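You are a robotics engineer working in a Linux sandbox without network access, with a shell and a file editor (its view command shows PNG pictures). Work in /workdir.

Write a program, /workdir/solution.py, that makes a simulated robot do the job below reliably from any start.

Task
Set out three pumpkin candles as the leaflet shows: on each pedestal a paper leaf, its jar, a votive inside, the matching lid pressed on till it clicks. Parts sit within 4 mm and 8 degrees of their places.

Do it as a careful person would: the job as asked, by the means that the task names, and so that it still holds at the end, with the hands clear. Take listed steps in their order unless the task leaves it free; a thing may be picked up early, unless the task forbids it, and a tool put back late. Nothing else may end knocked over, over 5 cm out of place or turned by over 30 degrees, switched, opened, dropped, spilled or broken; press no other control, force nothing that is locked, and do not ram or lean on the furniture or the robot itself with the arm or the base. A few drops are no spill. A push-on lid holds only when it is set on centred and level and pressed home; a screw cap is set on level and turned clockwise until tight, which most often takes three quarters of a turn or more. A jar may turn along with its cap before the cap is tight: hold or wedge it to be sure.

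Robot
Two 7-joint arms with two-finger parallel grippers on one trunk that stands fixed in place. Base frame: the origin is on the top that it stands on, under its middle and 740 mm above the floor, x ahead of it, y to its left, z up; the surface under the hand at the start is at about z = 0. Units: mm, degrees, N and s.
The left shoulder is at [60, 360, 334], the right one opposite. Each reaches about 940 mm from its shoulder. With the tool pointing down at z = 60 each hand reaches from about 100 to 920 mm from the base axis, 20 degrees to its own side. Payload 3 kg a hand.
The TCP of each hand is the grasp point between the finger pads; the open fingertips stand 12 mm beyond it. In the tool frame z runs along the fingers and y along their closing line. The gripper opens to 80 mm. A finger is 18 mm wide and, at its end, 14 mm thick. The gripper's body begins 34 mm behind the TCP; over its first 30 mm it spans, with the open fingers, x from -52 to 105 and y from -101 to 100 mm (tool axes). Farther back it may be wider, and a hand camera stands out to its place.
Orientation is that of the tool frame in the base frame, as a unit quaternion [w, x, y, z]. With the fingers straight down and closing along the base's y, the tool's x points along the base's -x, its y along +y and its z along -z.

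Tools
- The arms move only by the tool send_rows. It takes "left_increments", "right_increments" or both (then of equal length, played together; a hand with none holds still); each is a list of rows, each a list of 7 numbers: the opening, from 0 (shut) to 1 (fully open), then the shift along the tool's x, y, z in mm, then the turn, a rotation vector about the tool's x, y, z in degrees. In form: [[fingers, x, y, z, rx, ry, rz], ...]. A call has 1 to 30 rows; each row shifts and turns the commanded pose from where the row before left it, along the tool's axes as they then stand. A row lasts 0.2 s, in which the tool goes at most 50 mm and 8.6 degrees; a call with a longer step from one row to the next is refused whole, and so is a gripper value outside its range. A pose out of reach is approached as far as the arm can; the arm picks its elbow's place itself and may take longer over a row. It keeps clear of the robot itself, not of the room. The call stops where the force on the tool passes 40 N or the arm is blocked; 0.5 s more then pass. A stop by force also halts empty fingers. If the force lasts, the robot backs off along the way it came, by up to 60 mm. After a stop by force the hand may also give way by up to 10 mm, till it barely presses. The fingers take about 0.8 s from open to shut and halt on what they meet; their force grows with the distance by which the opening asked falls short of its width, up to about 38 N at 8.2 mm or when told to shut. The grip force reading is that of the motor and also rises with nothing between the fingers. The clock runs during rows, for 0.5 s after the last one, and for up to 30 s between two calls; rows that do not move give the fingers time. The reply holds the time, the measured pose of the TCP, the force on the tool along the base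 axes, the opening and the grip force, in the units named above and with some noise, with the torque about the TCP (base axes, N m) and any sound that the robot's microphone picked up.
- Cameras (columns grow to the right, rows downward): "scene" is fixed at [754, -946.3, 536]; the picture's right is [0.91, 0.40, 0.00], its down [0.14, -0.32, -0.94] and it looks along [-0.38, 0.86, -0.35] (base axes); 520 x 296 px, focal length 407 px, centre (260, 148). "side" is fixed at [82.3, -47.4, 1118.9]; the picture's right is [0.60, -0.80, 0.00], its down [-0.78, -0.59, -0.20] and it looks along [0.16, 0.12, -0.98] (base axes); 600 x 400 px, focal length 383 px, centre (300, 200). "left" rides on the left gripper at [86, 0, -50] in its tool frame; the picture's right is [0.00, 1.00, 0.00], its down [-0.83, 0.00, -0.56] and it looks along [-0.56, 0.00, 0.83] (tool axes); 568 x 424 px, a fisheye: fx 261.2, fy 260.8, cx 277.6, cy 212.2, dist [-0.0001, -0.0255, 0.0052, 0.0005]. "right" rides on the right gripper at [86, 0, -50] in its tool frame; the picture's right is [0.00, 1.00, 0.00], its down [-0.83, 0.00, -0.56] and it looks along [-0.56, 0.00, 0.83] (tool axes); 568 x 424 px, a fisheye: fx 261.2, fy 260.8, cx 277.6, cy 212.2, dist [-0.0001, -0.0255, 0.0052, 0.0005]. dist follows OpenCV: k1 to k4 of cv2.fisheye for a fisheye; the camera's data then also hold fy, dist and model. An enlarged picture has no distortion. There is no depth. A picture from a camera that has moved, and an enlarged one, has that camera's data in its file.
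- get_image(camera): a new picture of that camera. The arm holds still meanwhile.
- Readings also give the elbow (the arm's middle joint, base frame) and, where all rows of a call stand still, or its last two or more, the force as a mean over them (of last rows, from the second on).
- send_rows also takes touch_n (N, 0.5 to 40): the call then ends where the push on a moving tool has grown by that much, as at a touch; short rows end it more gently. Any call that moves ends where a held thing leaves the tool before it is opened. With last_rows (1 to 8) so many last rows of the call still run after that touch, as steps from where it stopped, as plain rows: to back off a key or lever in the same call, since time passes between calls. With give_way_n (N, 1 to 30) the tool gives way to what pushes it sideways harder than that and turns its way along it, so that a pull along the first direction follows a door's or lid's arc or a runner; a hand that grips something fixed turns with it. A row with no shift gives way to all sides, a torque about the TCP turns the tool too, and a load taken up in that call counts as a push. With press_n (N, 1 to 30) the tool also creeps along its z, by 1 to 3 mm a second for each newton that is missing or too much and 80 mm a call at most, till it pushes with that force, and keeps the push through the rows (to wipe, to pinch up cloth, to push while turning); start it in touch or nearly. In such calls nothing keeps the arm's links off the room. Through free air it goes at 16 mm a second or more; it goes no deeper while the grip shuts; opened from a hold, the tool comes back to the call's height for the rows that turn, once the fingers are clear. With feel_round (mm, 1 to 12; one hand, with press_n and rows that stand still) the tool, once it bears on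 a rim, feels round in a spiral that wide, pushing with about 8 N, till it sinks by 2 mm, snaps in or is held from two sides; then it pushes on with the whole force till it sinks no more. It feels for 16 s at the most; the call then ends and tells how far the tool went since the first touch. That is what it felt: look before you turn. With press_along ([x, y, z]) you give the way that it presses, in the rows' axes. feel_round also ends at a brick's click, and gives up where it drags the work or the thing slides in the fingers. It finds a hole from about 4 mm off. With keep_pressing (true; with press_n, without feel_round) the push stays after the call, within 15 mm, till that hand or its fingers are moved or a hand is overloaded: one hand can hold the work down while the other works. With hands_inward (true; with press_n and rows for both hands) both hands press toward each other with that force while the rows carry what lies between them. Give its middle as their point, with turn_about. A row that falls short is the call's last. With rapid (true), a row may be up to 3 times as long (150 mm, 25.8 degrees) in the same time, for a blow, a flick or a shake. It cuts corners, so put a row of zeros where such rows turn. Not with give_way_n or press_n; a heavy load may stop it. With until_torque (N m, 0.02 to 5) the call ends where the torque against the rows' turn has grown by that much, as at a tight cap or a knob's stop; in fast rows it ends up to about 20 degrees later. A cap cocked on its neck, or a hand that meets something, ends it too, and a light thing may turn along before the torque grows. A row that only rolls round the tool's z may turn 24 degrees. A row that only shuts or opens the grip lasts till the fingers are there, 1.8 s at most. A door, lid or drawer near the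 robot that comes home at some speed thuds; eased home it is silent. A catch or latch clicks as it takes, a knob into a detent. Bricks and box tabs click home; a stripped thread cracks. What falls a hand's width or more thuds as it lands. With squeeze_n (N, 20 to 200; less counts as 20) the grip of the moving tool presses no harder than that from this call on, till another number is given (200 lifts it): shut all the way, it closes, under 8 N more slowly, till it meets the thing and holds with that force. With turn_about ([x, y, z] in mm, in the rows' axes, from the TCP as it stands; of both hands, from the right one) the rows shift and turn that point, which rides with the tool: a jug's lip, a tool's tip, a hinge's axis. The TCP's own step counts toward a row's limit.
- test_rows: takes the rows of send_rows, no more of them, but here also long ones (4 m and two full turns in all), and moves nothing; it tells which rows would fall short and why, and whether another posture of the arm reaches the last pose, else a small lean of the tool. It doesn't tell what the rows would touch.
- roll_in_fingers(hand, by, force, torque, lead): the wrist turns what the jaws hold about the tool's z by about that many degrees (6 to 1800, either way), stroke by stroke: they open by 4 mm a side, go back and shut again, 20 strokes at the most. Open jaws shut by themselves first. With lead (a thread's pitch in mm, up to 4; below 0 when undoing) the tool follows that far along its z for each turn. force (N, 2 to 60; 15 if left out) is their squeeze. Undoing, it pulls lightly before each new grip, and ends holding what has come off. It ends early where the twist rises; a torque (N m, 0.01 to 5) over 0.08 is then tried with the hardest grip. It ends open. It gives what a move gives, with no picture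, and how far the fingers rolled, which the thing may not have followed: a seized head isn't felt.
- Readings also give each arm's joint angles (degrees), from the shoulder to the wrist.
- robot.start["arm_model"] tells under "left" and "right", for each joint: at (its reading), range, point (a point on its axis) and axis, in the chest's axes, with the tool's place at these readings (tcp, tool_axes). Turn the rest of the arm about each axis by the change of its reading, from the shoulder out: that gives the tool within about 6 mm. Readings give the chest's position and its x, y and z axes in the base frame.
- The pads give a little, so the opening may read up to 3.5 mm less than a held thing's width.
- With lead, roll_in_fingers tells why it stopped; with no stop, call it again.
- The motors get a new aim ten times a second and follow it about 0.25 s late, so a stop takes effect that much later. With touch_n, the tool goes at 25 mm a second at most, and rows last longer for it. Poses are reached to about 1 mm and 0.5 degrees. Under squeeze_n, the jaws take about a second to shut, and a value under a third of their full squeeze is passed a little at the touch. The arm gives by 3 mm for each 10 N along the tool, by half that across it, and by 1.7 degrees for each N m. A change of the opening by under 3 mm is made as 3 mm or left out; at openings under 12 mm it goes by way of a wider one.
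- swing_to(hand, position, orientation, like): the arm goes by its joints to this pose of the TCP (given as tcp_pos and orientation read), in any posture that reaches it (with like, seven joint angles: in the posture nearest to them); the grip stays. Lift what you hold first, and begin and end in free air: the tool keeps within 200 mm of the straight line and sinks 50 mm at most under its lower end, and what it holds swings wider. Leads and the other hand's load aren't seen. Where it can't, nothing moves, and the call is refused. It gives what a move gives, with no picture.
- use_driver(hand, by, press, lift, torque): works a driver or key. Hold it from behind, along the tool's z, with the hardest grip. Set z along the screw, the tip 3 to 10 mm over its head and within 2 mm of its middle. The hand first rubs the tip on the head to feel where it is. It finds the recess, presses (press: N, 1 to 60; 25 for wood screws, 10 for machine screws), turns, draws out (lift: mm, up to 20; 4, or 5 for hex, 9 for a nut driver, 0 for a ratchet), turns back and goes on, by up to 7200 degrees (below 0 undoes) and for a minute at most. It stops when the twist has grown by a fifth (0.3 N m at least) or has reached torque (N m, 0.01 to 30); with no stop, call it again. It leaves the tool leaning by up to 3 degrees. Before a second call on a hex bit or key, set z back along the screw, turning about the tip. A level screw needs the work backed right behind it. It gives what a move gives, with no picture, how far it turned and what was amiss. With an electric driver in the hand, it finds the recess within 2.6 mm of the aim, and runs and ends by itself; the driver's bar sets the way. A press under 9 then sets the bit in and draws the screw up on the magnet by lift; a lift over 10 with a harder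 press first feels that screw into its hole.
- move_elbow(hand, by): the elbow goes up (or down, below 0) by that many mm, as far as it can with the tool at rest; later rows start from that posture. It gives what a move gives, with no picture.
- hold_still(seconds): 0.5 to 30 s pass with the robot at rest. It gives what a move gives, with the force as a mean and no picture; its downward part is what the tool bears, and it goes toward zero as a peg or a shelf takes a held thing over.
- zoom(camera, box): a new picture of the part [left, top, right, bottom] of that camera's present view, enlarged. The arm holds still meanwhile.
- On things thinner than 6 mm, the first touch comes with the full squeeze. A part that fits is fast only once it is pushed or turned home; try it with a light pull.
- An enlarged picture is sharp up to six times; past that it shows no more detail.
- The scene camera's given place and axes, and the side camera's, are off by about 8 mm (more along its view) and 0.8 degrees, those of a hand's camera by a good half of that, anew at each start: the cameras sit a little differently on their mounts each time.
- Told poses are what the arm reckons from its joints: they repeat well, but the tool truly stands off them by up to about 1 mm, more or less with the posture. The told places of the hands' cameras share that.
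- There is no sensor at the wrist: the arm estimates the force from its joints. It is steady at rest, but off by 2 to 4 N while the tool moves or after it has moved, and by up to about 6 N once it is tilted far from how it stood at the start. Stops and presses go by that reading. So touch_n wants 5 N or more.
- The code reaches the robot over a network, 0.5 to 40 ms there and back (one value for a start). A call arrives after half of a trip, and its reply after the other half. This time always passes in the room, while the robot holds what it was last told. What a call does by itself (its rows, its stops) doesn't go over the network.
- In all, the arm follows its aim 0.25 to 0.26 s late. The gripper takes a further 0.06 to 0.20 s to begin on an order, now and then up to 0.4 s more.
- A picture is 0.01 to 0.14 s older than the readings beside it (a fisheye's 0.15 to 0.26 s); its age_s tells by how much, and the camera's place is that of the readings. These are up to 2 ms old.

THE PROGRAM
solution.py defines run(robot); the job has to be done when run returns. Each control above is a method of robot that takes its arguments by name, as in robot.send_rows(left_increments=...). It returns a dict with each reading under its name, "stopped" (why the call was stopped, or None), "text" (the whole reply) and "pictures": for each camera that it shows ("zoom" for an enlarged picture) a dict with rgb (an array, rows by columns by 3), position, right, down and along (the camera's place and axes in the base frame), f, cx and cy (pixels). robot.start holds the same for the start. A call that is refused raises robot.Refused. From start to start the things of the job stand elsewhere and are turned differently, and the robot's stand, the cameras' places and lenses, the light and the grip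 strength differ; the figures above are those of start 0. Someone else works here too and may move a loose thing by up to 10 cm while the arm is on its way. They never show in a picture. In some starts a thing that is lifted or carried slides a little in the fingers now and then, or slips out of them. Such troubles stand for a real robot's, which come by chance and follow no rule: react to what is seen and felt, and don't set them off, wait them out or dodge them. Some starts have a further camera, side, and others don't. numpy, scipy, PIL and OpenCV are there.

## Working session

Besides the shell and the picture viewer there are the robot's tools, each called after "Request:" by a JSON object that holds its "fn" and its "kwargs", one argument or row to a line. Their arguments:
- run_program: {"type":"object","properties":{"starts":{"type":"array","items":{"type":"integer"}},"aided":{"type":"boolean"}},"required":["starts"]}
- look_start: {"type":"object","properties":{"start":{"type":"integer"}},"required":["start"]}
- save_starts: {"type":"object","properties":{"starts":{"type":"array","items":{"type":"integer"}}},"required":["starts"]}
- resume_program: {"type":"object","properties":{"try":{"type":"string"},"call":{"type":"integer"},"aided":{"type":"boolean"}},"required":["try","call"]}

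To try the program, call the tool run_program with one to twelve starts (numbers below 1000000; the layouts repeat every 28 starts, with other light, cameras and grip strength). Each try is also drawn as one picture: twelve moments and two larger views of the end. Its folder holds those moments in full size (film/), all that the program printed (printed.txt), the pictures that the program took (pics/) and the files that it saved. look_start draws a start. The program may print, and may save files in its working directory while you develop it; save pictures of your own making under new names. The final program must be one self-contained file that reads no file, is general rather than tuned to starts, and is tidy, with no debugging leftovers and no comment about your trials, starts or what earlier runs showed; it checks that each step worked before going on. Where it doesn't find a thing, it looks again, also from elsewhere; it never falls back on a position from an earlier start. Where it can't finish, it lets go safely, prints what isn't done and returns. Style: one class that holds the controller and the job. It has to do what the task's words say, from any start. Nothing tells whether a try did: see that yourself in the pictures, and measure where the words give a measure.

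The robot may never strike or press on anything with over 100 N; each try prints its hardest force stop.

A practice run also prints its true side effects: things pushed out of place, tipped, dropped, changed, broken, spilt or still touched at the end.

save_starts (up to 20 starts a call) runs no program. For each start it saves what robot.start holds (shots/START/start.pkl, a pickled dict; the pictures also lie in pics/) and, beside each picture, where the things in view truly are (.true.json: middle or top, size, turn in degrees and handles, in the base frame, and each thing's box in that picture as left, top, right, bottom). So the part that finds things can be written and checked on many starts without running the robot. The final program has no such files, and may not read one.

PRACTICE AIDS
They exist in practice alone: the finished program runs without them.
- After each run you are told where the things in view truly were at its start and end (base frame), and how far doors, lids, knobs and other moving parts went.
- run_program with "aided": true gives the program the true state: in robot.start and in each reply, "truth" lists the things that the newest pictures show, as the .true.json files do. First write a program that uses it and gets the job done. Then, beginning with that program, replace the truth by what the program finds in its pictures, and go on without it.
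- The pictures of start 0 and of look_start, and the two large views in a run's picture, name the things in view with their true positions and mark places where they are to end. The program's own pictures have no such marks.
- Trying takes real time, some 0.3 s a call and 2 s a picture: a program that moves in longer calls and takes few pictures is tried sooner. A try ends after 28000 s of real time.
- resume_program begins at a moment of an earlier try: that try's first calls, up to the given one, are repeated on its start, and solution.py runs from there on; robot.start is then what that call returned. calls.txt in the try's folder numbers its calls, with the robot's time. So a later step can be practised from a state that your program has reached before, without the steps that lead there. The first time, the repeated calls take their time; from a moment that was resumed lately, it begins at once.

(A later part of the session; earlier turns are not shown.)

```bash
cd /workdir; cat src/c_things.py src/d_arm.py
```

```text
# ---------------------------------------------------------------- the things
#
# A kind of thing has, in its own frame (z up, the origin under its middle):
#   layers    pieces whose outlines show in a picture, the topmost first
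#   stress    what the first layer's edges count, and trust: what its colour counts
#   middle, reach, grain    a ball about it, and the size of the detail that tells it
#   reaches   how far each round of a fit looks for its edges
#   proof     the quality of fit that shows it to be there
#   solids    what the arm must keep off, and balls: the same while it is carried
#   rests     the ways it may lie on the table, about its middle
#   turns     the turns about z that leave it the same
#   hold      the ways to grip it

DOWN = spin(Y, 180)    # the tool with its fingers down and closing along y
LEANS = (0, 15, -15, 30, -24, 45, -33, 58, -45, 74, 90)
BY_THE_FOOT = [(lean, 3) for lean in (90, 100, -90, -95, -100, -105)]    # for what lies on its side


def hold(x, tip, width, squeeze, leans, more=(), askew=0.0, behind=0.0, twists=False):
    """Grips with the fingertips tip mm above the thing's foot, from all sides and at these leans,
    which raise the camera when above zero; more lists further pairs of lean and tip.  askew is the
    cost of closing along x instead of y, behind that of having the camera on the side of -x.
    What twists in the fingers when gripped askew is not fit to be set in its place that way."""
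    stances = np.array([(lean, tip) for lean in leans] + list(more))
    stance, yaw = lattice(range(len(stances)), range(0, 360, 18)).T
    lean, tip = stances[stance.astype(int)].T
    angle = np.radians(lean)
    grips = shift(x, 0, tip + 12 * np.abs(np.cos(angle)) + 9 * np.abs(np.sin(angle))) @ spin(Z, yaw) @ spin(Y, lean) @ DOWN
    cost = (lean / 30) ** 2 + 0.3 * (lean < 0) + askew * np.sin(np.radians(yaw)) ** 2 + behind * (np.abs(yaw - 180) > 90)
    return Record(grips=grips, stance=stance, yaw=yaw, cost=cost, unfit=30.0 * twists * (yaw % 180 > 0),
                  width=width, squeeze=squeeze, opening=min(80, width + 28))


FINGERTIPS = np.vstack([hold(x, 1, 0, 0, LEANS[:4]).grips for x in (0, 20, 40)])    # on a leaf's blade


def all_round(pose, step, span=360):
    return spin(Z, np.arange(0, span, step)) @ pose


def leaf(half_outline):
    half = np.reshape(half_outline, (-1, 2))
    outline = np.vstack([half, half[-2:0:-1] * [1, -1]]).astype(np.float32)
    blade = np.column_stack([outline, np.full(len(outline), 1.2)])
    root = half[-1, 0]
    stalk = tube([(root + x, z, 2) for x, z in ((0.3, 2), (-4.2, 4), (-6.6, 9), (-8.1, 17), (-8.8, 25.7))], 12)
    return Record(name='leaf', layers=[stalk, [blade]], stress=2.0, trust=2.0, middle=(0, 0, 0), reach=75, grain=2.5,
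                  reaches=(12, 10, 8, 6, 4, 3, 2, 1.5, 1), proof=0.57,
                  solids=[column(-12, 0, 50, -1, 2), column(18, 0, 50, -1, 2), column(root - 6, 0, 8, 0, 29)],
                  balls=lattice((-50, -25, 0, 25, 50), (-35, 0, 35), [0], [16]),
                  rests=all_round(shift(z=8), 12), turns=all_round(np.eye(4), 360),
                  hold=hold(root - 8.2, 10, 3.5, 20, LEANS[:8], askew=10.0, behind=0.5))


MAPLE = leaf([61.3, 0, 35.4, 11.1, 34.7, 19.4, 6.4, 12.6, 16.7, 27.9, 11.6, 34.2, 16.8, 54.2, -7.3, 40.4, -16.4, 43,
              -27.5, 23.6, -34.9, 31.1, -56.5, 37.4, -48, 19.1, -49.5, 0])
OAK = leaf([68.3, 0, 67.6, 4.4, 64, 9.6, 60.6, 11, 51, 12.3, 46.3, 15.9, 46.4, 18.8, 51.2, 27.5, 50.9, 30.8, 46, 34.2,
            41.6, 34.2, 38, 32.3, 31.1, 25.6, 27.1, 25.3, 22.4, 29.3, 22.1, 32.2, 24, 43, 22.5, 46.6, 19.8, 47.9,
            14.5, 47.9, 9.5, 45.8, 6.3, 41.1, 3.5, 32.8, 0, 28.9, -5.9, 28.2, -7.8, 30.5, -9.3, 41.3, -11.6, 42.9,
            -14.6, 43, -20, 40.8, -23.2, 37.9, -27, 25.3, -29.3, 20.9, -32.6, 18.4, -34.4, 19.3, -36.7, 24.2,
            -41.5, 27, -46.4, 24.8, -49.3, 20.7, -52, 12.1, -58.7, 4.2, -59.3, 0])
BIRCH = leaf([67.6, 0, 65.6, 3.1, 60.2, 3.2, 58.6, 6.8, 53.5, 7.1, 51.9, 11, 47, 11.7, 45.4, 15.9, 40.6, 16.6, 39,
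              20.9, 34.2, 21.7, 32.6, 25.9, 27.9, 26.7, 26.2, 31, 21.4, 31.7, 19.5, 35.8, 14.6, 36.5, 12.4, 40.4,
              7.5, 40.7, 5.2, 44, 0.2, 43.9, -2.5, 46.5, -7.5, 45.9, -10.6, 47.8, -15.7, 46.4, -19, 47.5, -23.6,
              45.4, -26.9, 45.4, -34.3, 41.7, -40.9, 36.1, -49.2, 24.7, -52.5, 17, -54.4, 9, -54.3, 0])
JAR = Record(name='jar', stress=1.0, trust=0.5, middle=(0, 0, 24), reach=36, grain=1.0,
             layers=[[ring(20.7, 47.4)], [lobed(26.7, 48.3, 0.083)],
                     pumpkin([(20.8, 0.3), (24.4, 3), (27.3, 8), (29.6, 16), (30.3, 26), (29.7, 36), (28.2, 43),
                              (26.7, 48.3)], 0.083)],
             reaches=(4, 3, 2, 1.5, 1), proof=0.4,
             solids=[column(0, 0, 32, 0, 48)], balls=np.array([(0, 0, 24, 35.0)]),
             rests=np.vstack([all_round(np.eye(4), 9, 36),
                              all_round(shift(-24, 0, 27) @ spin(Y, 87) @ spin(Z, 18), 10)]),
             turns=all_round(np.eye(4), 36), hold=hold(0, 20, 57.5, 20, LEANS, BY_THE_FOOT))
VOTIVE = Record(name='votive', stress=2.5, trust=0.5, middle=(0, 0, 15), reach=24, grain=0.8,
                layers=[[drum(0.85, 30, 38)], [np.vstack([ring(17.8, 29.9), ring(18.5, 28.7)])],
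                        [np.vstack([ring(18.5, 28.7), ring(18.25, 1.8), ring(17, 0)])]],
                reaches=(4, 3, 2, 1.5, 1), proof=0.4,
                solids=[column(0, 0, 21, 0, 38)], balls=np.array([(0, 0, 18, 21.0)]),
                rests=np.vstack([all_round(np.eye(4), 360), all_round(shift(-15, 0, 18.3) @ spin(Y, 90), 10)]),
                turns=all_round(np.eye(4), 18), hold=hold(0, 19.5, 36, 20, LEANS, BY_THE_FOOT[::2]))
LID = Record(name='lid', stress=2.5, trust=0.5, middle=(0, 0, 20), reach=32, grain=0.9,
             layers=[tube([(0, 20.5, 7), (0, 26, 5.2), (0.85, 33, 4.75), (2.5, 40, 4.9), (6.7, 44.2, 5)], 5),
                     pumpkin([(26.4, 6.6), (26.5, 9), (25.6, 13), (23.1, 16.5), (18.8, 19.5), (13.6, 22)], 0.07)
                     + [drum(18.8, 0, 7)]],
             reaches=(4, 3, 2, 1.5, 1), proof=0.4,
             solids=[column(0, 0, 29, 0, 22), column(2, 0, 11, 22, 51)], balls=np.array([(0, 0, 18, 29.0)]),
             rests=all_round(np.eye(4), 12), turns=all_round(np.eye(4), 360),
             hold=hold(0, 24.5, 8.6, 200, LEANS, askew=15.0, twists=True))

# The leaflet's plan, by pedestal: its place along the riser and its height, the leaf with its
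# colour, its turn and how far its middle lies beyond the pedestal's, and the jar's colour.
PLAN = [Record(x=-135, top=40, leaf=MAPLE, leaf_colour='red', turn=-105, beyond=3.0, colour='pale'),
        Record(x=135, top=56, leaf=BIRCH, leaf_colour='green', turn=-70, beyond=3.7, colour='orange'),
        Record(x=0, top=75, leaf=OAK, leaf_colour='orange', turn=-80, beyond=1.7, colour='blue')]

# The two large things are found by points that lie inside them and in a fringe about them.
RISER = Record(name='riser', stress=1.0, trust=0.5, middle=(0, 0, 30), reach=200, grain=3.0,
               layers=[[drum(42, p.top - 8, p.top, p.x) for p in PLAN], [lattice((-185, 185), (-55, 55), (0, 18))]],
               solids=[block((-188, 188), (-58, 58), (0, 19))] + [column(p.x, 0, 44, 0, p.top) for p in PLAN],
               inside=lattice(np.linspace(-165, 165, 7), (-38, 0, 38), [20]),
               fringe=np.vstack([lattice(np.linspace(-165, 165, 7), (-78, 78), [10]),
                                 lattice((-212, 212), (-35, -12, 12, 35), [10])]))
SHEET = shift(y=-96.5) @ spin(X, -33)
LEAFLET = Record(name='leaflet', stress=1.0, trust=2.0, middle=(0, -10, 130), reach=260,
                 layers=[[apply(SHEET, lattice((-210, 210), [0], (0, 313)))]],
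                 solids=[block((-224, 224), (-15, 170), (-10, 326), SHEET)],
                 inside=apply(SHEET, lattice(np.linspace(-190, 190, 7), [0], (18, 70, 130))),
                 fringe=np.vstack([lattice(np.linspace(-190, 190, 7), [-118], [0]),
                                   apply(SHEET, lattice((-235, 235), [0], (15, 50, 90)))]))


# ---------------------------------------------------------------- the arms

LINKS = [(0, 0, 0), (0, 0, 0), (0, 0, 0), (82.5, 0, 316), (-82.5, 0, 384), (0, 0, 0), (-88, 0, 207)]
LOWEST = np.array([-157, -92, -157, 14, -157, -26, -202])    # joint angles that are used
HIGHEST = np.array([157, 92, 157, 169, 157, 135, 112])
AT_EASE = np.array([0, 0, 0, 130, 0, 50, -45])
LEEWAY = np.array([130, 90, 90, 90, 80, 90, 140])
PARKED = np.array([0, -35, 0, 100, 0, 115, 0.0])
SURVEYING = np.array([4, -14, 3, 104, 4, 114, 7.0])

# Balls (x, y, z, radius) that cover the arm, by the joint whose frame carries them.
UPPER_ARM = {1: np.vstack([beads((0, -70, 0), (0, 70, 0), 62, 3), beads((0, 0, 70), (0, 0, 230), 62, 3)])}
FOREARM = {3: np.vstack([beads((0, -52, 0), (0, 52, 0), 62, 2), beads((-50, 0, 30), (-82, 0, 160), 64, 3)]),
           4: np.vstack([beads((0, 50, -160), (0, 92, -50), 42, 3), [(0, 75, 0, 56)]]),
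           5: beads((0, -5, 0), (-88, 0, 0), 56, 3)}
PALM = np.vstack([lattice((-13, 13), np.linspace(-84, 84, 8), [-51], [18.5]), beads((0, -70, -75), (0, 70, -75), 33, 5),
                  [(-36, 0, -60, 20), (-36, 0, -82, 20), (87, 0, -52, 24), (55, 0, -75, 22)],
                  beads((0, 0, -230), (0, 0, -125), 48, 3), np.column_stack([ring(55, -120, count=4), [32] * 4])])
SHYNESS = np.repeat([10, 5, -14, 0], [21, 2, 2, 13])    # how much more each ball of the hand shuns the arms' bases

# What does not move: the table, the post of the robot's head, and each arm's base below its shoulder.
TABLE = block((-2000, 2000), (-2000, 2000), (-500, 0))
POLE = shift(0, 0, 110) @ spin(Y, -16)
POST = [column(0, 0, 51, 0, 86), block((-112, 71), (-31, 31), (84, 113)), column(0, 0, 25, 0, 620, POLE)]
BASE = [column(0, 0, 73, -334, -290), column(0, 0, 69, -290, -240), column(0, 0, 64, -240, 0),
        block((-160, 2), (-96, 96), (-334, -320)), block((-160, 0), (-70, 70), (-334, -240))]
SKIRT = 95    # how near to a base's axis a leaf can lie


def hand_balls(opening):
    fingers = [(0, side * (opening / 2 + out), z, radius)
               for side in (-1, 1) for out, z, radius in ((6, 3, 9), (7, -8, 10), (14, -22, 15))]
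    return np.vstack([PALM, fingers])


def hand_pieces(opening):
    """Convex pieces of the hand that its own camera sees."""
    inner = opening / 2
    finger = [lattice((-9, 9), (inner, inner + 14), (-10, 12)), lattice((-11, 11), (inner, inner + 28), (-36, -10))]
    body = [lattice((-50, 31), (y, y + 17), (-50, -34)) for y in range(-102, 102, 17)]
    return finger + [piece * [1, -1, 1] for piece in finger] + body


def pads(opening):
    """The finger pads, as a kind of thing in the tool's frame."""
    pad = lattice((-9.15, 9.15), (opening / 2, opening / 2 + 9.4), (-5.5, 9.1))
    return Record(layers=[[pad, pad * [1, -1, 1]]], stress=1.0, trust=0.0, middle=(0, 0, 0), reach=opening / 2 + 14)


def joint_frames(arm, joints):
    """The frames of the seven joints, of which the last is the tool's."""
    frames = [arm.shoulder]
    for j, link in enumerate(LINKS):
        turn = spin(Y, joints[..., j]) if j % 2 else spin(Z, arm.sign * joints[..., j])
        frames.append(frames[-1] @ shift(*link) @ turn)
    return np.stack(frames[1:], -3)


def tool_pose(arm, joints):
    return joint_frames(arm, joints)[..., -1, :, :]


def carried(pose, balls):
    centres = apply(pose, balls[:, :3])
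    return np.concatenate([centres, np.broadcast_to(balls[:, 3:], centres.shape[:-1] + (1,))], -1)


def link_balls(frames, links):
    return np.concatenate([carried(frames[..., j, :, :], balls) for j, balls in links.items()], -2)


def gaps(balls, solids):
    """How far each set of balls stays from each solid."""
    low, high = (extreme(balls[..., :3].reshape(-1, 3), 0) for extreme in (np.min, np.max))
    found = np.full(balls.shape[:-2] + (len(solids),), 100.0)
    for k, solid in enumerate(solids):
        extent = np.abs(solid.frame[:3, :3]) @ solid.half + solid.radius + 95
        if np.all(solid.frame[:3, 3] + extent > low) and np.all(solid.frame[:3, 3] - extent < high):
            found[..., k] = (distance(solid, balls[..., :3]) - balls[..., 3]).min(-1)
    return found


def own_gaps(arm, frames, hand):
    """How far the hand's balls stay from where the robot stops short of itself: about the upper
    arm and about the two bases."""
    upper = link_balls(frames, UPPER_ARM)[..., None, :, :]
    from_arm = (size(hand[..., None, :3] - upper[..., :3]) - hand[..., None, 3] - upper[..., 3] - 20).min((-1, -2))
    x, y, z, radius = np.moveaxis(hand[..., :len(SHYNESS), :], -1, 0)
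    from_base = np.hypot(x - arm.shoulder[0, 3], np.abs(y) - abs(arm.shoulder[1, 3])) - radius - SHYNESS
    return np.stack([from_arm, 3 * (from_base - np.interp(z, (0, 140), (110, 86))).min(-1)], -1)


def crowding(gap):
    """The cost of passing things closely; endless where one is touched."""
    return np.where(gap.min(-1) < 0, np.inf, 3 * (np.maximum(1 - gap / 18, 0) ** 2).sum(-1))


def strain(joints):
    """The cost of a posture; endless beyond the joints' limits."""
    margin = np.minimum(joints - LOWEST, HIGHEST - joints)
    cost = (((joints - AT_EASE) / LEEWAY) ** 2 + np.maximum(1 - margin / 15, 0) ** 2).sum(-1)
    return np.where(margin.min(-1) >= 0, cost, np.inf)


def postures(arm, poses, count=6):
    """For each tool pose, the easiest few of its unlike postures.  The last joint is tried
    through its range; the others follow from it."""
    roll = np.arange(-201.0, 111.0, 2.0)
    flange = (inv(arm.shoulder) @ poses)[:, None] @ spin(Z, -arm.sign * roll) @ inv(shift(*LINKS[6]))
    wrist = flange[..., :3, 3]
    upper, fore = size(LINKS[3]), size(LINKS[4])
    straight = np.arctan2(LINKS[3][0], LINKS[3][2]) - np.arctan2(LINKS[4][0], LINKS[4][2])
    with np.errstate(invalid='ignore', divide='ignore'):
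        elbow = np.degrees(straight + np.arccos((size(wrist) ** 2 - upper ** 2 - fore ** 2) / (2 * upper * fore)))
        in_forearm = spin(Y, -elbow)[..., :3, :3] @ LINKS[3] + LINKS[4]
        x, y, z = np.einsum('...ji,...j->i...', flange[..., :3, :3], wrist)
        bend = -np.arctan2(x, z) + np.multiply.outer([1, -1], np.arccos(in_forearm[..., 2] / np.hypot(x, z)))
        twist = np.arctan2(-y / in_forearm[..., 0], (x * np.cos(bend) + z * np.sin(bend)) / in_forearm[..., 0])
    bend, twist = (np.degrees(bend) + 90) % 360 - 90, np.degrees(twist)
    turn = flange @ spin(Y, -bend) @ spin(Z, -twist) @ spin(Y, -elbow)
    side = np.array([1, -1])[:, None, None, None]
    pan = np.degrees(np.arctan2(side * turn[..., 1, 2], side * turn[..., 0, 2]))
    lean = side * np.degrees(np.arccos(np.clip(turn[..., 2, 2], -1, 1)))
    swivel = np.degrees(np.arctan2(side * turn[..., 2, 1], -side * turn[..., 2, 0]))
    joints = np.stack(np.broadcast_arrays(arm.sign * pan, lean, arm.sign * swivel, elbow, arm.sign * twist, bend, roll), -1)
    groups = joints.reshape(2, 2, len(poses), 26, 6, 7).transpose(2, 1, 3, 0, 4, 5).reshape(len(poses), 52, 12, 7)
    leaders = np.take_along_axis(groups, strain(groups).argmin(-1)[..., None, None], 2)[:, :, 0]
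    return np.take_along_axis(leaders, strain(leaders).argsort(1)[:, :count, None], 1)


def follow(arm, joints, ways):
    """The postures that the arm passes through as its tool goes along each way of poses, and
    whether it does so smoothly."""
    passed, smooth = [], np.ones(len(joints), bool)
    signs, scale = np.where(np.arange(7) % 2, 1, arm.sign), np.array([1, 1, 1, 5, 5, 5])
    for poses in ways.swapaxes(0, 1):
        before = joints
        for attempt in range(4):
            frames = joint_frames(arm, joints)
            error = step_between(frames[:, -1], poses) * scale
            if attempt == 0:
                length = size(error)
            axes = np.stack([frames[:, j, :3, Y if j % 2 else Z] for j in range(7)], 1) * signs[:, None]
            levers = np.radians(np.cross(axes, frames[:, -1:, :3, 3] - frames[:, :, :3, 3]))
            slope = np.concatenate([levers, axes], -1) * scale
            push = np.linalg.solve(slope.swapaxes(1, 2) @ slope + 0.01 * np.eye(6), error[..., None])
            joints = joints + np.clip((slope @ push)[..., 0], -20, 20)
        smooth &= (size(error) < 0.5) & (np.abs(joints - before).max(1) < 1 + 0.6 * length)
        passed.append(joints)
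    return np.stack(passed, 1), smooth


def assess(arm, ways, opening, solids, load=None):
    """What it costs to go along each way of tool poses, and from which posture.  load gives the
    balls of what is carried along each way; they may stay as near to things as they are at its
    end."""
    cost, begin = np.full(len(ways), np.inf), np.zeros((len(ways), 7))
    hand = carried(ways, hand_balls(opening))
    gap = gaps(hand, solids).min(1)
    if load is not None:
        passing = gaps(load, solids)
        gap = np.minimum(gap, passing[:, :3].min(1) + np.maximum(8 - passing[:, -1], 0))
    live = np.flatnonzero(np.isfinite(crowding(gap)))
    if not len(live):
        return cost, begin
    starts = postures(arm, ways[live, 0])
    rows, columns = np.nonzero(np.isfinite(strain(starts)))
    if not len(rows):
        return cost, begin
    passed, smooth = follow(arm, starts[rows, columns], ways[live[rows]])
    frames = joint_frames(arm, passed[:, ::2])
    forearm = gaps(link_balls(frames, FOREARM), solids).min(1) - 5
    gap = np.hstack([np.minimum(gap[live[rows]], forearm), own_gaps(arm, frames, hand[live[rows], ::2]).min(1)])
    costs = np.full(starts.shape[:2], np.inf)
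    costs[rows, columns] = np.where(smooth, crowding(gap) + strain(passed).max(1), np.inf)
    cost[live], begin[live] = costs.min(1), np.nan_to_num(starts[np.arange(len(live)), costs.argmin(1)])
    return cost, begin


def approach(contact):
    """The way to each tool pose of contact: from where the hand hovers along its fingers, then down."""
    raised = shift(z=30) @ contact
    return np.stack([raised @ shift(z=-60), raised @ shift(z=-30), raised, shift(z=15) @ contact, contact], -3)


def lookouts(target, distance, leans):
    """Tool poses, from all sides, at which the hand's camera sees a target from this distance."""
    lean, yaw = lattice(leans, range(0, 360, 30)).T
    return shift(*target) @ spin(Z, yaw) @ spin(Y, lean) @ DOWN @ shift(0.56 * distance - 86, 0, 50 - 0.83 * distance)


def route(arm, start, goal, balls, solids, random):
    """Postures between which the joints can go straight while the tool's balls and the arm keep
    clear.  The clearance asked for grows with the distance from both ends."""
    def clearance(joints):
        frames = joint_frames(arm, joints)
        hand = carried(frames[:, -1], balls)
        gap = np.minimum(gaps(hand, solids), gaps(link_balls(frames, FOREARM), solids))
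        return np.hstack([gap, own_gaps(arm, frames, hand)]), frames[:, -1, :3, 3]

    end_gaps, end_places = clearance(np.array([start, goal]))

    def clear(joints):
        gap, places = clearance(joints)
        ramps = end_gaps[:, None] - 2 + 0.12 * cdist(end_places, places)[..., None]
        return (gap >= np.minimum(ramps.min(0), room)).all(1)

    nodes, blocked, passable = np.array([start, goal]), set(), set()
    for extra, room in ((0, 25), (12, 25), (40, 25), (80, 15), (80, 8), (160, 4)):
        blocked = blocked if room == 25 else set()
        lifts = random.uniform((-40, -100, 0), (200, 100, 260), (extra + 6, 3))
        lifts[:6] = lattice([0], [0], (50, 50, 120, 120, 220, 220))
        ends = nodes[np.arange(len(lifts)) % 2]
        ways = shift(*(lifts[:, None] * np.linspace(0.25, 1, 4)[:, None]).transpose(2, 0, 1)) @ tool_pose(arm, ends)[:, None]
        blend = random.dirichlet([1, 1, 0.7], 2 * extra) @ [start, goal, PARKED]
        fresh = np.vstack([follow(arm, ends, ways)[0][:, -1], blend + random.normal(0, 15, blend.shape)])
        nodes = np.vstack([nodes, fresh[np.isfinite(strain(fresh)) & clear(fresh)]])
        lengths = cdist(nodes, nodes, w=[1, 1, 0.6, 1, 0.3, 0.3, 0.1]) + 15
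        for _ in range(250):
            for a, b in blocked:
                lengths[a, b] = lengths[b, a] = np.inf
            parents = dijkstra(lengths, indices=1, return_predecessors=True)[1]
            if parents[0] < 0:
                break
            path = [0]
            while path[-1] != 1:
                path.append(parents[path[-1]])
            for a, b in zip(path, path[1:]):
                if (a, b) not in passable:
                    steps = int(np.abs(nodes[a] - nodes[b]).max() / 1.5) + 2
                    if not clear(np.linspace(nodes[a], nodes[b], steps)).all():
                        blocked.add((a, b))
                        break
                    passable.add((a, b))
            else:
                return nodes[path]
    raise RuntimeError('no clear route')
```

```bash
cd /workdir; sed -n 1,400p src/e_job.py
```

```text
# ---------------------------------------------------------------- the controller and the job

class CandleSetter:
    """Finds the parts with the hands' cameras and moves them one by one, checking each step.
    One arm works at a time while the other is parked.  A step that goes wrong raises RuntimeError;
    the job then goes on from what is known to be done."""

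    TRIES = 14                                       # for each part
    LIMITS = ((2.3, 4.5), (3.0, 6.0), (3.7, 7.5))    # mm and degrees by which a part may be seen to miss its
                                                     # place: at first, and as correcting it does not help

    def __init__(self, robot):
        self.robot, self.state = robot, robot.start
        self.random = np.random.default_rng(0)
        self.clicked, self.at_rest = False, False
        chest = shift(*robot.start['chest position'])
        chest[:3, :3] = np.transpose(robot.start['chest axes'])
        self.arms = [Record(name=name, sign=sign, lens=make_view(robot.start['pictures'][name]),
                            shoulder=chest @ shift(*robot.start['arm_model'][name]['point'][1]),
                            mount=np.eye(4), table=None, opening=80, aim=None, load=None, grip=None)
                     for name, sign in (('left', -1), ('right', 1))]
        for arm in self.arms:
            arm.eye = inv(self.tool(arm)) @ arm.lens.told
        self.active = self.arms[0]
        self.wall, self.raised, self.unseen = 540.0, [], np.ones(TOP.shape[:2])
        self.riser = Record(kind=RISER, colour='pale', pose=None, doubts=0)
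        self.leaflet = Record(kind=LEAFLET, colour='pale', pose=None)
        stacks = [[(p.leaf, p.leaf_colour), (JAR, p.colour), (VOTIVE, 'pale'), (LID, p.colour)] for p in PLAN]
        self.parts = [Record(kind=stack[level][0], colour=stack[level][1], pedestal=pedestal, level=level,
                             pose=None, mounted=False, done=False, staged=False, tries=0, misses=0, shunned=[])
                      for level in range(4) for pedestal, stack in zip(PLAN, stacks)]

    # ---- readings and moves

    def call(self, control, **arguments):
        try:
            reply = getattr(self.robot, control)(**arguments)
        except self.robot.Refused as refusal:
            raise RuntimeError(f'{control} was refused: {refusal}') from refusal
        self.clicked |= 'snap' in str(reply.get('heard'))
        if control in ('send_rows', 'swing_to', 'hold_still'):
            self.state, self.at_rest = reply, control == 'hold_still'
        return reply

    def tool(self, arm):
        pose = shift(*self.state[f'{arm.name}_tcp_pos'])
        pose[:3, :3] = Rotation.from_quat(self.state[f'{arm.name}_orientation'], scalar_first=True).as_matrix()
        return pose

    def joints(self, arm):
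        return np.array(self.state[f'{arm.name}_joint angles'])

    def width(self, arm):
        return self.state[f'{arm.name}_gripper_width']

    def other(self, arm):
        return self.arms[arm is self.arms[0]]

    def rows(self, arm, poses, stride):
        """Rows that take the tool straight to each pose in turn."""
        rows, tool = [], self.tool(arm) if arm.aim is None else arm.aim
        for pose in poses:
            step = step_between(tool, pose)
            count = int(max(size(step[:3]) / stride, size(step[3:]) / 5)) + 1
            for k in range(count):
                axes = nudged(tool, step * k / count)[:3, :3]
                rows.append([arm.opening / 80, *(step.reshape(2, 3) @ axes / count).ravel().tolist()])
            tool = pose
        return {f'{arm.name}_increments': rows}

    def glide(self, arm, poses, stride=20, **options):
        """Goes straight through the poses.  Tells whether something stopped the tool."""
        stopped = self.call('send_rows', **self.rows(arm, poses, stride), **options)['stopped']
        arrived = not stopped and size(step_between(self.tool(arm), poses[-1])) < 1.6
        arm.aim = poses[-1] if arrived else None
        self.check_load(arm)
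        return bool(stopped)

    def set_fingers(self, arm, opening, **options):
        arm.opening = opening
        self.call('send_rows', **{f'{arm.name}_increments': [[opening / 80] + [0] * 6]}, **options)

    def check_load(self, arm):
        part = arm.load
        if part and self.width(arm) < 0.55 * part.kind.hold.width:
            self.lose(part, self.tool(arm))
            arm.load = None
            raise RuntimeError('it slipped out of the fingers')

    def swing(self, arm, posture):
        """Takes the arm to a posture by a route that keeps clear of everything."""
        if np.abs(self.joints(arm) - posture).max() < 1:
            return
        balls = hand_balls(self.width(arm))
        if arm.load:
            balls = np.vstack([balls, carried(inv(arm.grip), arm.load.kind.balls)])
        unseen = 290 if self.leaflet.pose is None else 170 if self.riser.pose is None else 50
        solids = self.solids(arm, self.joints(self.other(arm))) + placed([TABLE], shift(z=unseen))
        stations = route(arm, self.joints(arm), posture, balls, solids, self.random)
        for start, end in zip(stations, stations[1:]):
            steps = np.linspace(start, end, int(np.abs(end - start)[:6].max() / 50) + 2)
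            for before, after in zip(steps, steps[1:]):
                if self.hop(arm, before, after):
                    self.hop(arm, self.joints(arm), before)
                    raise RuntimeError('the arm met something on its way')

    def hop(self, arm, before, after):
        """One short move by the joints; by rows along the same way if that is refused."""
        pose = tool_pose(arm, after)
        turn = Rotation.from_matrix(pose[:3, :3]).as_quat(scalar_first=True)
        try:
            reply = self.call('swing_to', hand=arm.name, position=pose[:3, 3].tolist(),
                              orientation=turn.tolist(), like=after.tolist())
        except RuntimeError:
            return any(self.glide(arm, [way], 35) for way in tool_pose(arm, np.linspace(before, after, 6)[1:]))
        arm.aim = None if reply['stopped'] else pose
        self.check_load(arm)
        return bool(reply['stopped'])

    def park(self, arm):
        if size(step_between(self.tool(arm), tool_pose(arm, PARKED))) > 10:
            self.swing(arm, PARKED)

    def travel(self, arm, posture):
        self.park(self.other(arm))
        self.active = arm
        self.swing(arm, posture)

    # ---- the room

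    def things(self):
        return [thing for thing in [self.riser, self.leaflet] + self.parts if thing.pose is not None]

    def structure(self):
        return POST + [solid for arm in self.arms for solid in placed(BASE, arm.shoulder)]

    def solids(self, arm, others_joints=PARKED, without=None):
        """All that the arm has to keep off."""
        frames = joint_frames(self.other(arm), others_joints)
        balls = np.vstack([link_balls(frames, {**UPPER_ARM, **FOREARM}),
                           carried(frames[-1], np.array([(0, 0, -70, 112.0)]))])
        return ([TABLE, block((-2000, 2000), (self.wall, 2000), (-500, 2000))] + self.structure()
                + [column(x, y, radius + 20, z - radius, z + radius) for x, y, z, radius in balls]
                + [solid for thing in self.things() if thing is not without
                   for solid in placed(thing.kind.solids, thing.pose)])

    def on_table(self, points):
        """How far inside the table's edges these points are.  The leaflet stands at the far edge."""
        x, y = points[..., 0], points[..., 1]
        return np.minimum(self.leaflet.pose[0, 3] + 140 - x, 650 - np.abs(self.wall - 660 - y))

    def stack(self, part):
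        return [other for other in self.parts if other.pedestal is part.pedestal]

    def goals(self, part):
        """The poses, all alike, in which a part is in its place.  A lid's stem points as in the
        leaflet, unless many tries have not got it on that way."""
        place = part.pedestal
        goal = self.riser.pose @ shift(place.x, 0, place.top)
        if part.level == 0:
            goal = goal @ spin(Z, place.turn) @ shift(place.beyond)
        elif part.kind is JAR:
            goal = goal @ shift(z=1)
        else:
            goal[:2, 3] = self.stack(part)[1].pose[:2, 3]
            goal = goal @ shift(z=7 if part.kind is VOTIVE else 42)
        return goal @ (JAR.turns if part.kind is LID and part.tries > 6 else part.kind.turns)

    def aims(self, part):
        """Where a part is set down: in its place, but a leaf that would touch an arm's base there
        is shifted and turned as little as keeps it off."""
        if part.level:
            return self.goals(part)
        x, y, yaw = lattice(np.linspace(-2.4, 2.4, 13), np.linspace(-2.4, 2.4, 13), range(-5, 6)).T
        poses = self.goals(part) @ shift(x, y) @ spin(Z, yaw)
        blades = apply(poses, part.kind.layers[-1][0])[..., :2]
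        room = np.min([size(blades - arm.shoulder[:2, 3]) for arm in self.arms], (0, 2))
        return poses[[np.argmin((np.hypot(x, y) / 4) ** 4 + (yaw / 8) ** 4 + np.maximum(SKIRT - room, 0) / 4)]]

    def miss(self, part):
        """By how many mm and degrees a part is off its place."""
        step = step_between(nearest(self.goals(part), part.pose), part.pose)
        return size(step[:3]), tilt(part.pose) if part.kind is VOTIVE else size(step[3:])

    # ---- looking

    def snapshot(self, arm, target=None, radius=0):
        """A picture from the hand's camera, enlarged to a radius about the target if that fits in."""
        if not self.at_rest:
            self.call('hold_still', seconds=0.5)
        tool, lens, picture = self.tool(arm), arm.lens, None
        if target is not None:
            lens.pose = tool @ arm.eye
            half = max(47, lens.f[0] * np.arctan2(radius, size(target - lens.pose[:3, 3])))
            if half < 150:
                u, v = np.clip(project(lens, target), half, np.array(lens.shape[::-1]) - half).tolist()
                box = [u - half, v - half, u + half, v + half]
                picture = self.call('zoom', camera=arm.name, box=[float(edge) for edge in box])['pictures']['zoom']
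        if picture is None:
            picture = self.call('get_image', camera=arm.name)['pictures'][arm.name]
        view = make_view({**picture, 'position': (tool @ arm.eye)[:3, 3]}, arm.mount, arm.table)
        if arm.table is None:
            view.table = arm.table = table_colour(view)
        hide(view, hand_pieces(self.width(arm)), tool, 0.8)
        return view

    def view(self, arm, target=None, radius=0):
        """A picture of the table, with the robot left out."""
        view = self.snapshot(arm, target, radius)
        hide(view, [bulk(solid) for solid in self.structure()], np.eye(4), 0.6)
        return view

    def hide_thing(self, view, thing, pose):
        large = thing.kind in (RISER, LEAFLET)
        pieces = [bulk(solid) for solid in thing.kind.solids] if large else sum(thing.kind.layers, [])
        hide(view, pieces, pose, 0.6)

    def view_of(self, arm, thing, pose, slack):
        """A picture of a thing that is expected at a pose, with what is in front of it left out."""
        middle = apply(pose, [thing.kind.middle])[0]
        view = self.view(arm, middle, thing.kind.reach * 1.15 + slack)
        if arm.load and arm.load is not thing:
            self.hide_thing(view, arm.load, self.tool(arm) @ inv(arm.grip))
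        for other in self.things():
            higher = other.pose[2, 3] - pose[2, 3]
            nearer = size(view.pose[:3, 3] - middle) - size(view.pose[:3, 3] - apply(other.pose, [other.kind.middle])[0])
            if other is thing or higher < -20 or (higher < 20 and nearer < 0):
                continue
            if thing.kind is VOTIVE and other.kind is JAR and size(other.pose[:3, 3] - pose[:3, 3]) < 15:
                view.open *= filled(view, [polygon(view, ring(20, 47.4), other.pose)])
            else:
                self.hide_thing(view, other, other.pose)
        return view

    def find_at(self, arm, part, pose, slack, level=False):
        """The pose of a part that is expected near this one, or None if it is not there."""
        middle = shift(*apply(pose, [part.kind.middle])[0])
        guesses = middle @ spin(Z, np.array([0, -12, 12])) @ inv(middle) @ pose
        found = recognise(self.view_of(arm, part, pose, slack), part.kind, part.colour, guesses, slack, level)
        if found.quality < part.kind.proof or found.shown < 0.2:
            return None
        return nearest(found.pose @ part.kind.turns, pose)

    def refind(self, arm, part, slack, level=False):
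        """Measures a part anew where it is thought to be."""
        expected, part.pose = part.pose, self.find_at(arm, part, part.pose, slack, level)
        if part.pose is None:
            self.lose(part, expected)
            raise RuntimeError(f'the {self.describe(part)} is not where it was')

    def see_riser(self, arm):
        """The riser's pose as it looks from here."""
        view = self.view_of(arm, self.riser, self.riser.pose, 100)
        found = fit([view], [colour_map(view, 'pale')], RISER, self.riser.pose, (4, 4, 0, 0, 0, 1.5), (6, 4, 3, 2, 1.5))
        if found.quality < 0.3 or size(step_between(self.riser.pose, found.pose)) > 4.5:
            self.riser.doubts += 1
            raise RuntimeError('the riser is not where it was')
        self.riser.doubts = 0
        return found.pose

    def scan(self, arm, slope):
        """Looks for all missing parts from where the arm stands."""
        wide = self.view(arm)
        for thing in self.things():
            self.hide_thing(wide, thing, thing.pose)
        near = size(TOP[..., :2] - wide.pose[:2, 3]) < slope * wide.pose[2, 3]
        self.unseen *= 1 - 0.8 * near * sample(wide, wide.open, TOP)
        for colour in ('red', 'green', 'blue', 'orange', 'pale'):
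            alike = [part for part in self.parts if part.colour == colour]
            kinds = {id(part.kind): part.kind for part in alike}.values()
            for spot in blobs(wide, colour, near & (self.on_table(TOP) > 35))[:10]:
                missing = [part for part in alike if part.pose is None and not part.done]
                if not missing or sample(wide, wide.open, spot[None, None]) < 0.5:
                    continue
                close = self.view(arm, spot, 100)
                found = max((recognise(close, kind, colour, shift(*spot[:2]) @ kind.rests, 26) for kind in kinds),
                            key=lambda result: result.evidence)
                part = next((part for part in missing if part.kind is found.kind), None)
                if part and found.quality > max(part.kind.proof, 0.45) and found.shown > 0.5:
                    part.pose = found.pose
                    self.hide_thing(wide, part, part.pose)

    def go_and_see(self, arms, target, poses, extra=0):
        """Takes one of the arms to the easiest of these tool poses from which its camera has a
        free view of the target, and returns that arm."""
        choices = []
        for arm in arms:
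            sight = np.linspace((poses @ arm.eye)[:, :3, 3], target, 12)[:-3]
            blocked = np.any([distance(solid, sight) < 5 for solid in self.solids(arm)], (0, 1))
            cost, begin = assess(arm, poses[:, None], self.width(arm), self.solids(arm) + placed([TABLE], shift(z=70)))
            cost += extra + 6 * blocked + size(begin - self.joints(arm)) / 150 + (arm is not self.active)
            choices.append((cost.min(), begin[cost.argmin()], arm))
        cost, posture, arm = min(choices, key=lambda choice: choice[0])
        if np.isinf(cost):
            raise RuntimeError('no place to look from')
        self.travel(arm, posture)
        return arm

    def find_large(self, thing, views, poses):
        """Finds the riser or the leaflet, among these poses, in views over the table."""
        kind, hues = thing.kind, [colour_map(view, 'pale') for view in views]
        guesses = locate(views, kind, poses) @ spin(Z, np.array([0, 180] if kind is RISER else [0]))
        found = max((fit(views, hues, kind, guess, (20, 20, 0, 0, 0, 8), (24, 18, 14, 10, 8, 6)) for guess in guesses),
                    key=lambda result: result.evidence)
        if found.quality < 0.15:
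            raise RuntimeError(f'the {kind.name} was not found')
        thing.pose = found.pose

    def find_fixtures(self, posture):
        """Finds the wall, the leaflet and the riser from above, with both cameras."""
        views = []
        for arm in self.arms:
            self.travel(arm, posture)
            views.append(self.view(arm))
        self.wall = table_edge(views[0]) + 10
        x, y, yaw = lattice(range(440, 800, 14), range(-500, 600, 14), range(-130, -45, 5)).T
        self.find_large(self.leaflet, views, shift(x, y) @ spin(Z, yaw))
        for view in views:
            self.hide_thing(view, self.leaflet, self.leaflet.pose)
        x, y, yaw = lattice(range(100, 660, 16), range(-520, 620, 16), range(0, 180, 6)).T
        self.find_large(self.riser, views, shift(x, y) @ spin(Z, yaw))

    def calibrate(self, arm):
        """Measures the riser, and how the camera sits on the hand, from three unlike sides.  The
        finger pads in the same pictures tie the camera to the tool."""
        views, stood = [], []
        targets = apply(self.riser.pose, lattice((-50, 0, 50), [0], [40]))
        for away in (320, 210, 210):
            poses = np.vstack([lookouts(target, away, (-5, 15, 30)) for target in targets])
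            apart = [size(step_between(poses, earlier)[:, 3:]) for earlier in stood] or [0]
            self.go_and_see([arm], targets[1], poses, -np.minimum(np.min(apart, 0), 130) / 30)
            stood.append(self.tool(arm))
            views.append(self.view_of(arm, self.riser, self.riser.pose, 300))
        hues = [colour_map(view, 'pale') for view in views]
        found = max((fit(views, hues, RISER, guess, (10, 10, 0.3, 0, 0, 3), (16, 12, 9, 6, 4, 3, 2, 2, 1.5),
                         mount_spread=(4, 4, 5, 0.5, 0.5, 0.5))
                     for guess in self.riser.pose @ spin(Z, np.array([0, 180]))), key=lambda result: result.evidence)
        if found.quality < 0.35:
            raise RuntimeError('the riser was not seen clearly')
        anchors = []
        for view, hue, tool in zip(views, hues, stood):
            view.pose = view.told @ found.mount
            anchors.append((Record(**{**vars(view), 'open': np.ones_like(hue)}), hue, pads(self.width(arm)), tool))
        found = fit(views, hues, RISER, found.pose, (3, 3, 0.3, 0, 0, 1), (3, 2, 2, 1.5, 1.5),
                    mount_spread=(2, 2, 2, 0.3, 0.3, 0.3), anchors=anchors)
        self.riser.pose, arm.mount = found.pose, found.mount

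    def survey(self, posture):
        """Finds what can be seen from above, with the arms in this posture."""
        for arm in self.arms:
            tool = self.tool(arm)
            self.glide(arm, [shift(z=max(420 - tool[2, 3], 0)) @ tool], 40)
        self.find_fixtures(posture)
        for arm in self.arms[::-1]:
            self.calibrate(arm)
            self.travel(arm, posture)
            self.scan(arm, 0.9)

    def follow_riser(self):
        """Finds the riser anew; what stands on it has gone with it."""
        before, self.riser.doubts = self.riser.pose, 0
        self.find_fixtures(SURVEYING)
        for part in self.parts:
            if part.pose is not None and part.pose[2, 3] > 30:
                part.pose = nearest(self.riser.pose @ spin(Z, np.array([0, 180])), before) @ inv(before) @ part.pose
        for arm in self.arms:
            self.calibrate(arm)

    def lose(self, part, pose):
        """Notes that a part is no longer where it was."""
        part.pose, part.mounted, part.done = None, False, False
        self.unseen = np.maximum(self.unseen, 0.15 + np.exp(-(size(TOP[..., :2] - pose[:2, 3]) / 150) ** 2))

    def seek(self, parts, looks):
        """Looks for missing parts, each time at the place where they most likely have gone unseen."""
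        for _ in range(looks):
            if all(part.pose is not None for part in parts):
                return
            solids = self.structure() + [s for thing in self.things() for s in placed(thing.kind.solids, thing.pose)]
            free = np.min([distance(solid, TOP + [0, 0, 10]) for solid in solids], 0) > 20
            hope = blurred(self.unseen * free * (self.on_table(TOP) > 60), 12)
            target = TOP.reshape(-1, 3)[hope.argmax()] + [0, 0, 20]
            self.unseen *= 1 - 0.5 * (size(TOP - target) < 100)
            poses = np.vstack([lookouts(target, away, (5, 20, 34)) for away in (330, 450)])
            self.scan(self.go_and_see(self.arms, target, poses), 1.1)

    # ---- planning

    def release_poses(self, part, targets, grips):
        """Where the tool lets go of a part.  The fingers do not fit into a jar: they take a votive
        down until they are just above the rim."""
        tools = targets @ grips
        if part.kind is VOTIVE and targets[..., 2, 3].min() > 20:
            tips = apply(grips, [(-9, 0, 12), (9, 0, 12)])[..., 2].min(-1)
            tools = shift(z=np.maximum(44 - tips, 0)) @ tools
        return tools

    def reach(self, arm, part, contacts, grips=None):
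        """The cost of gripping a part at each of these tool poses, and the posture to begin from.
        With the grips given, the part goes along on the way up or down."""
```

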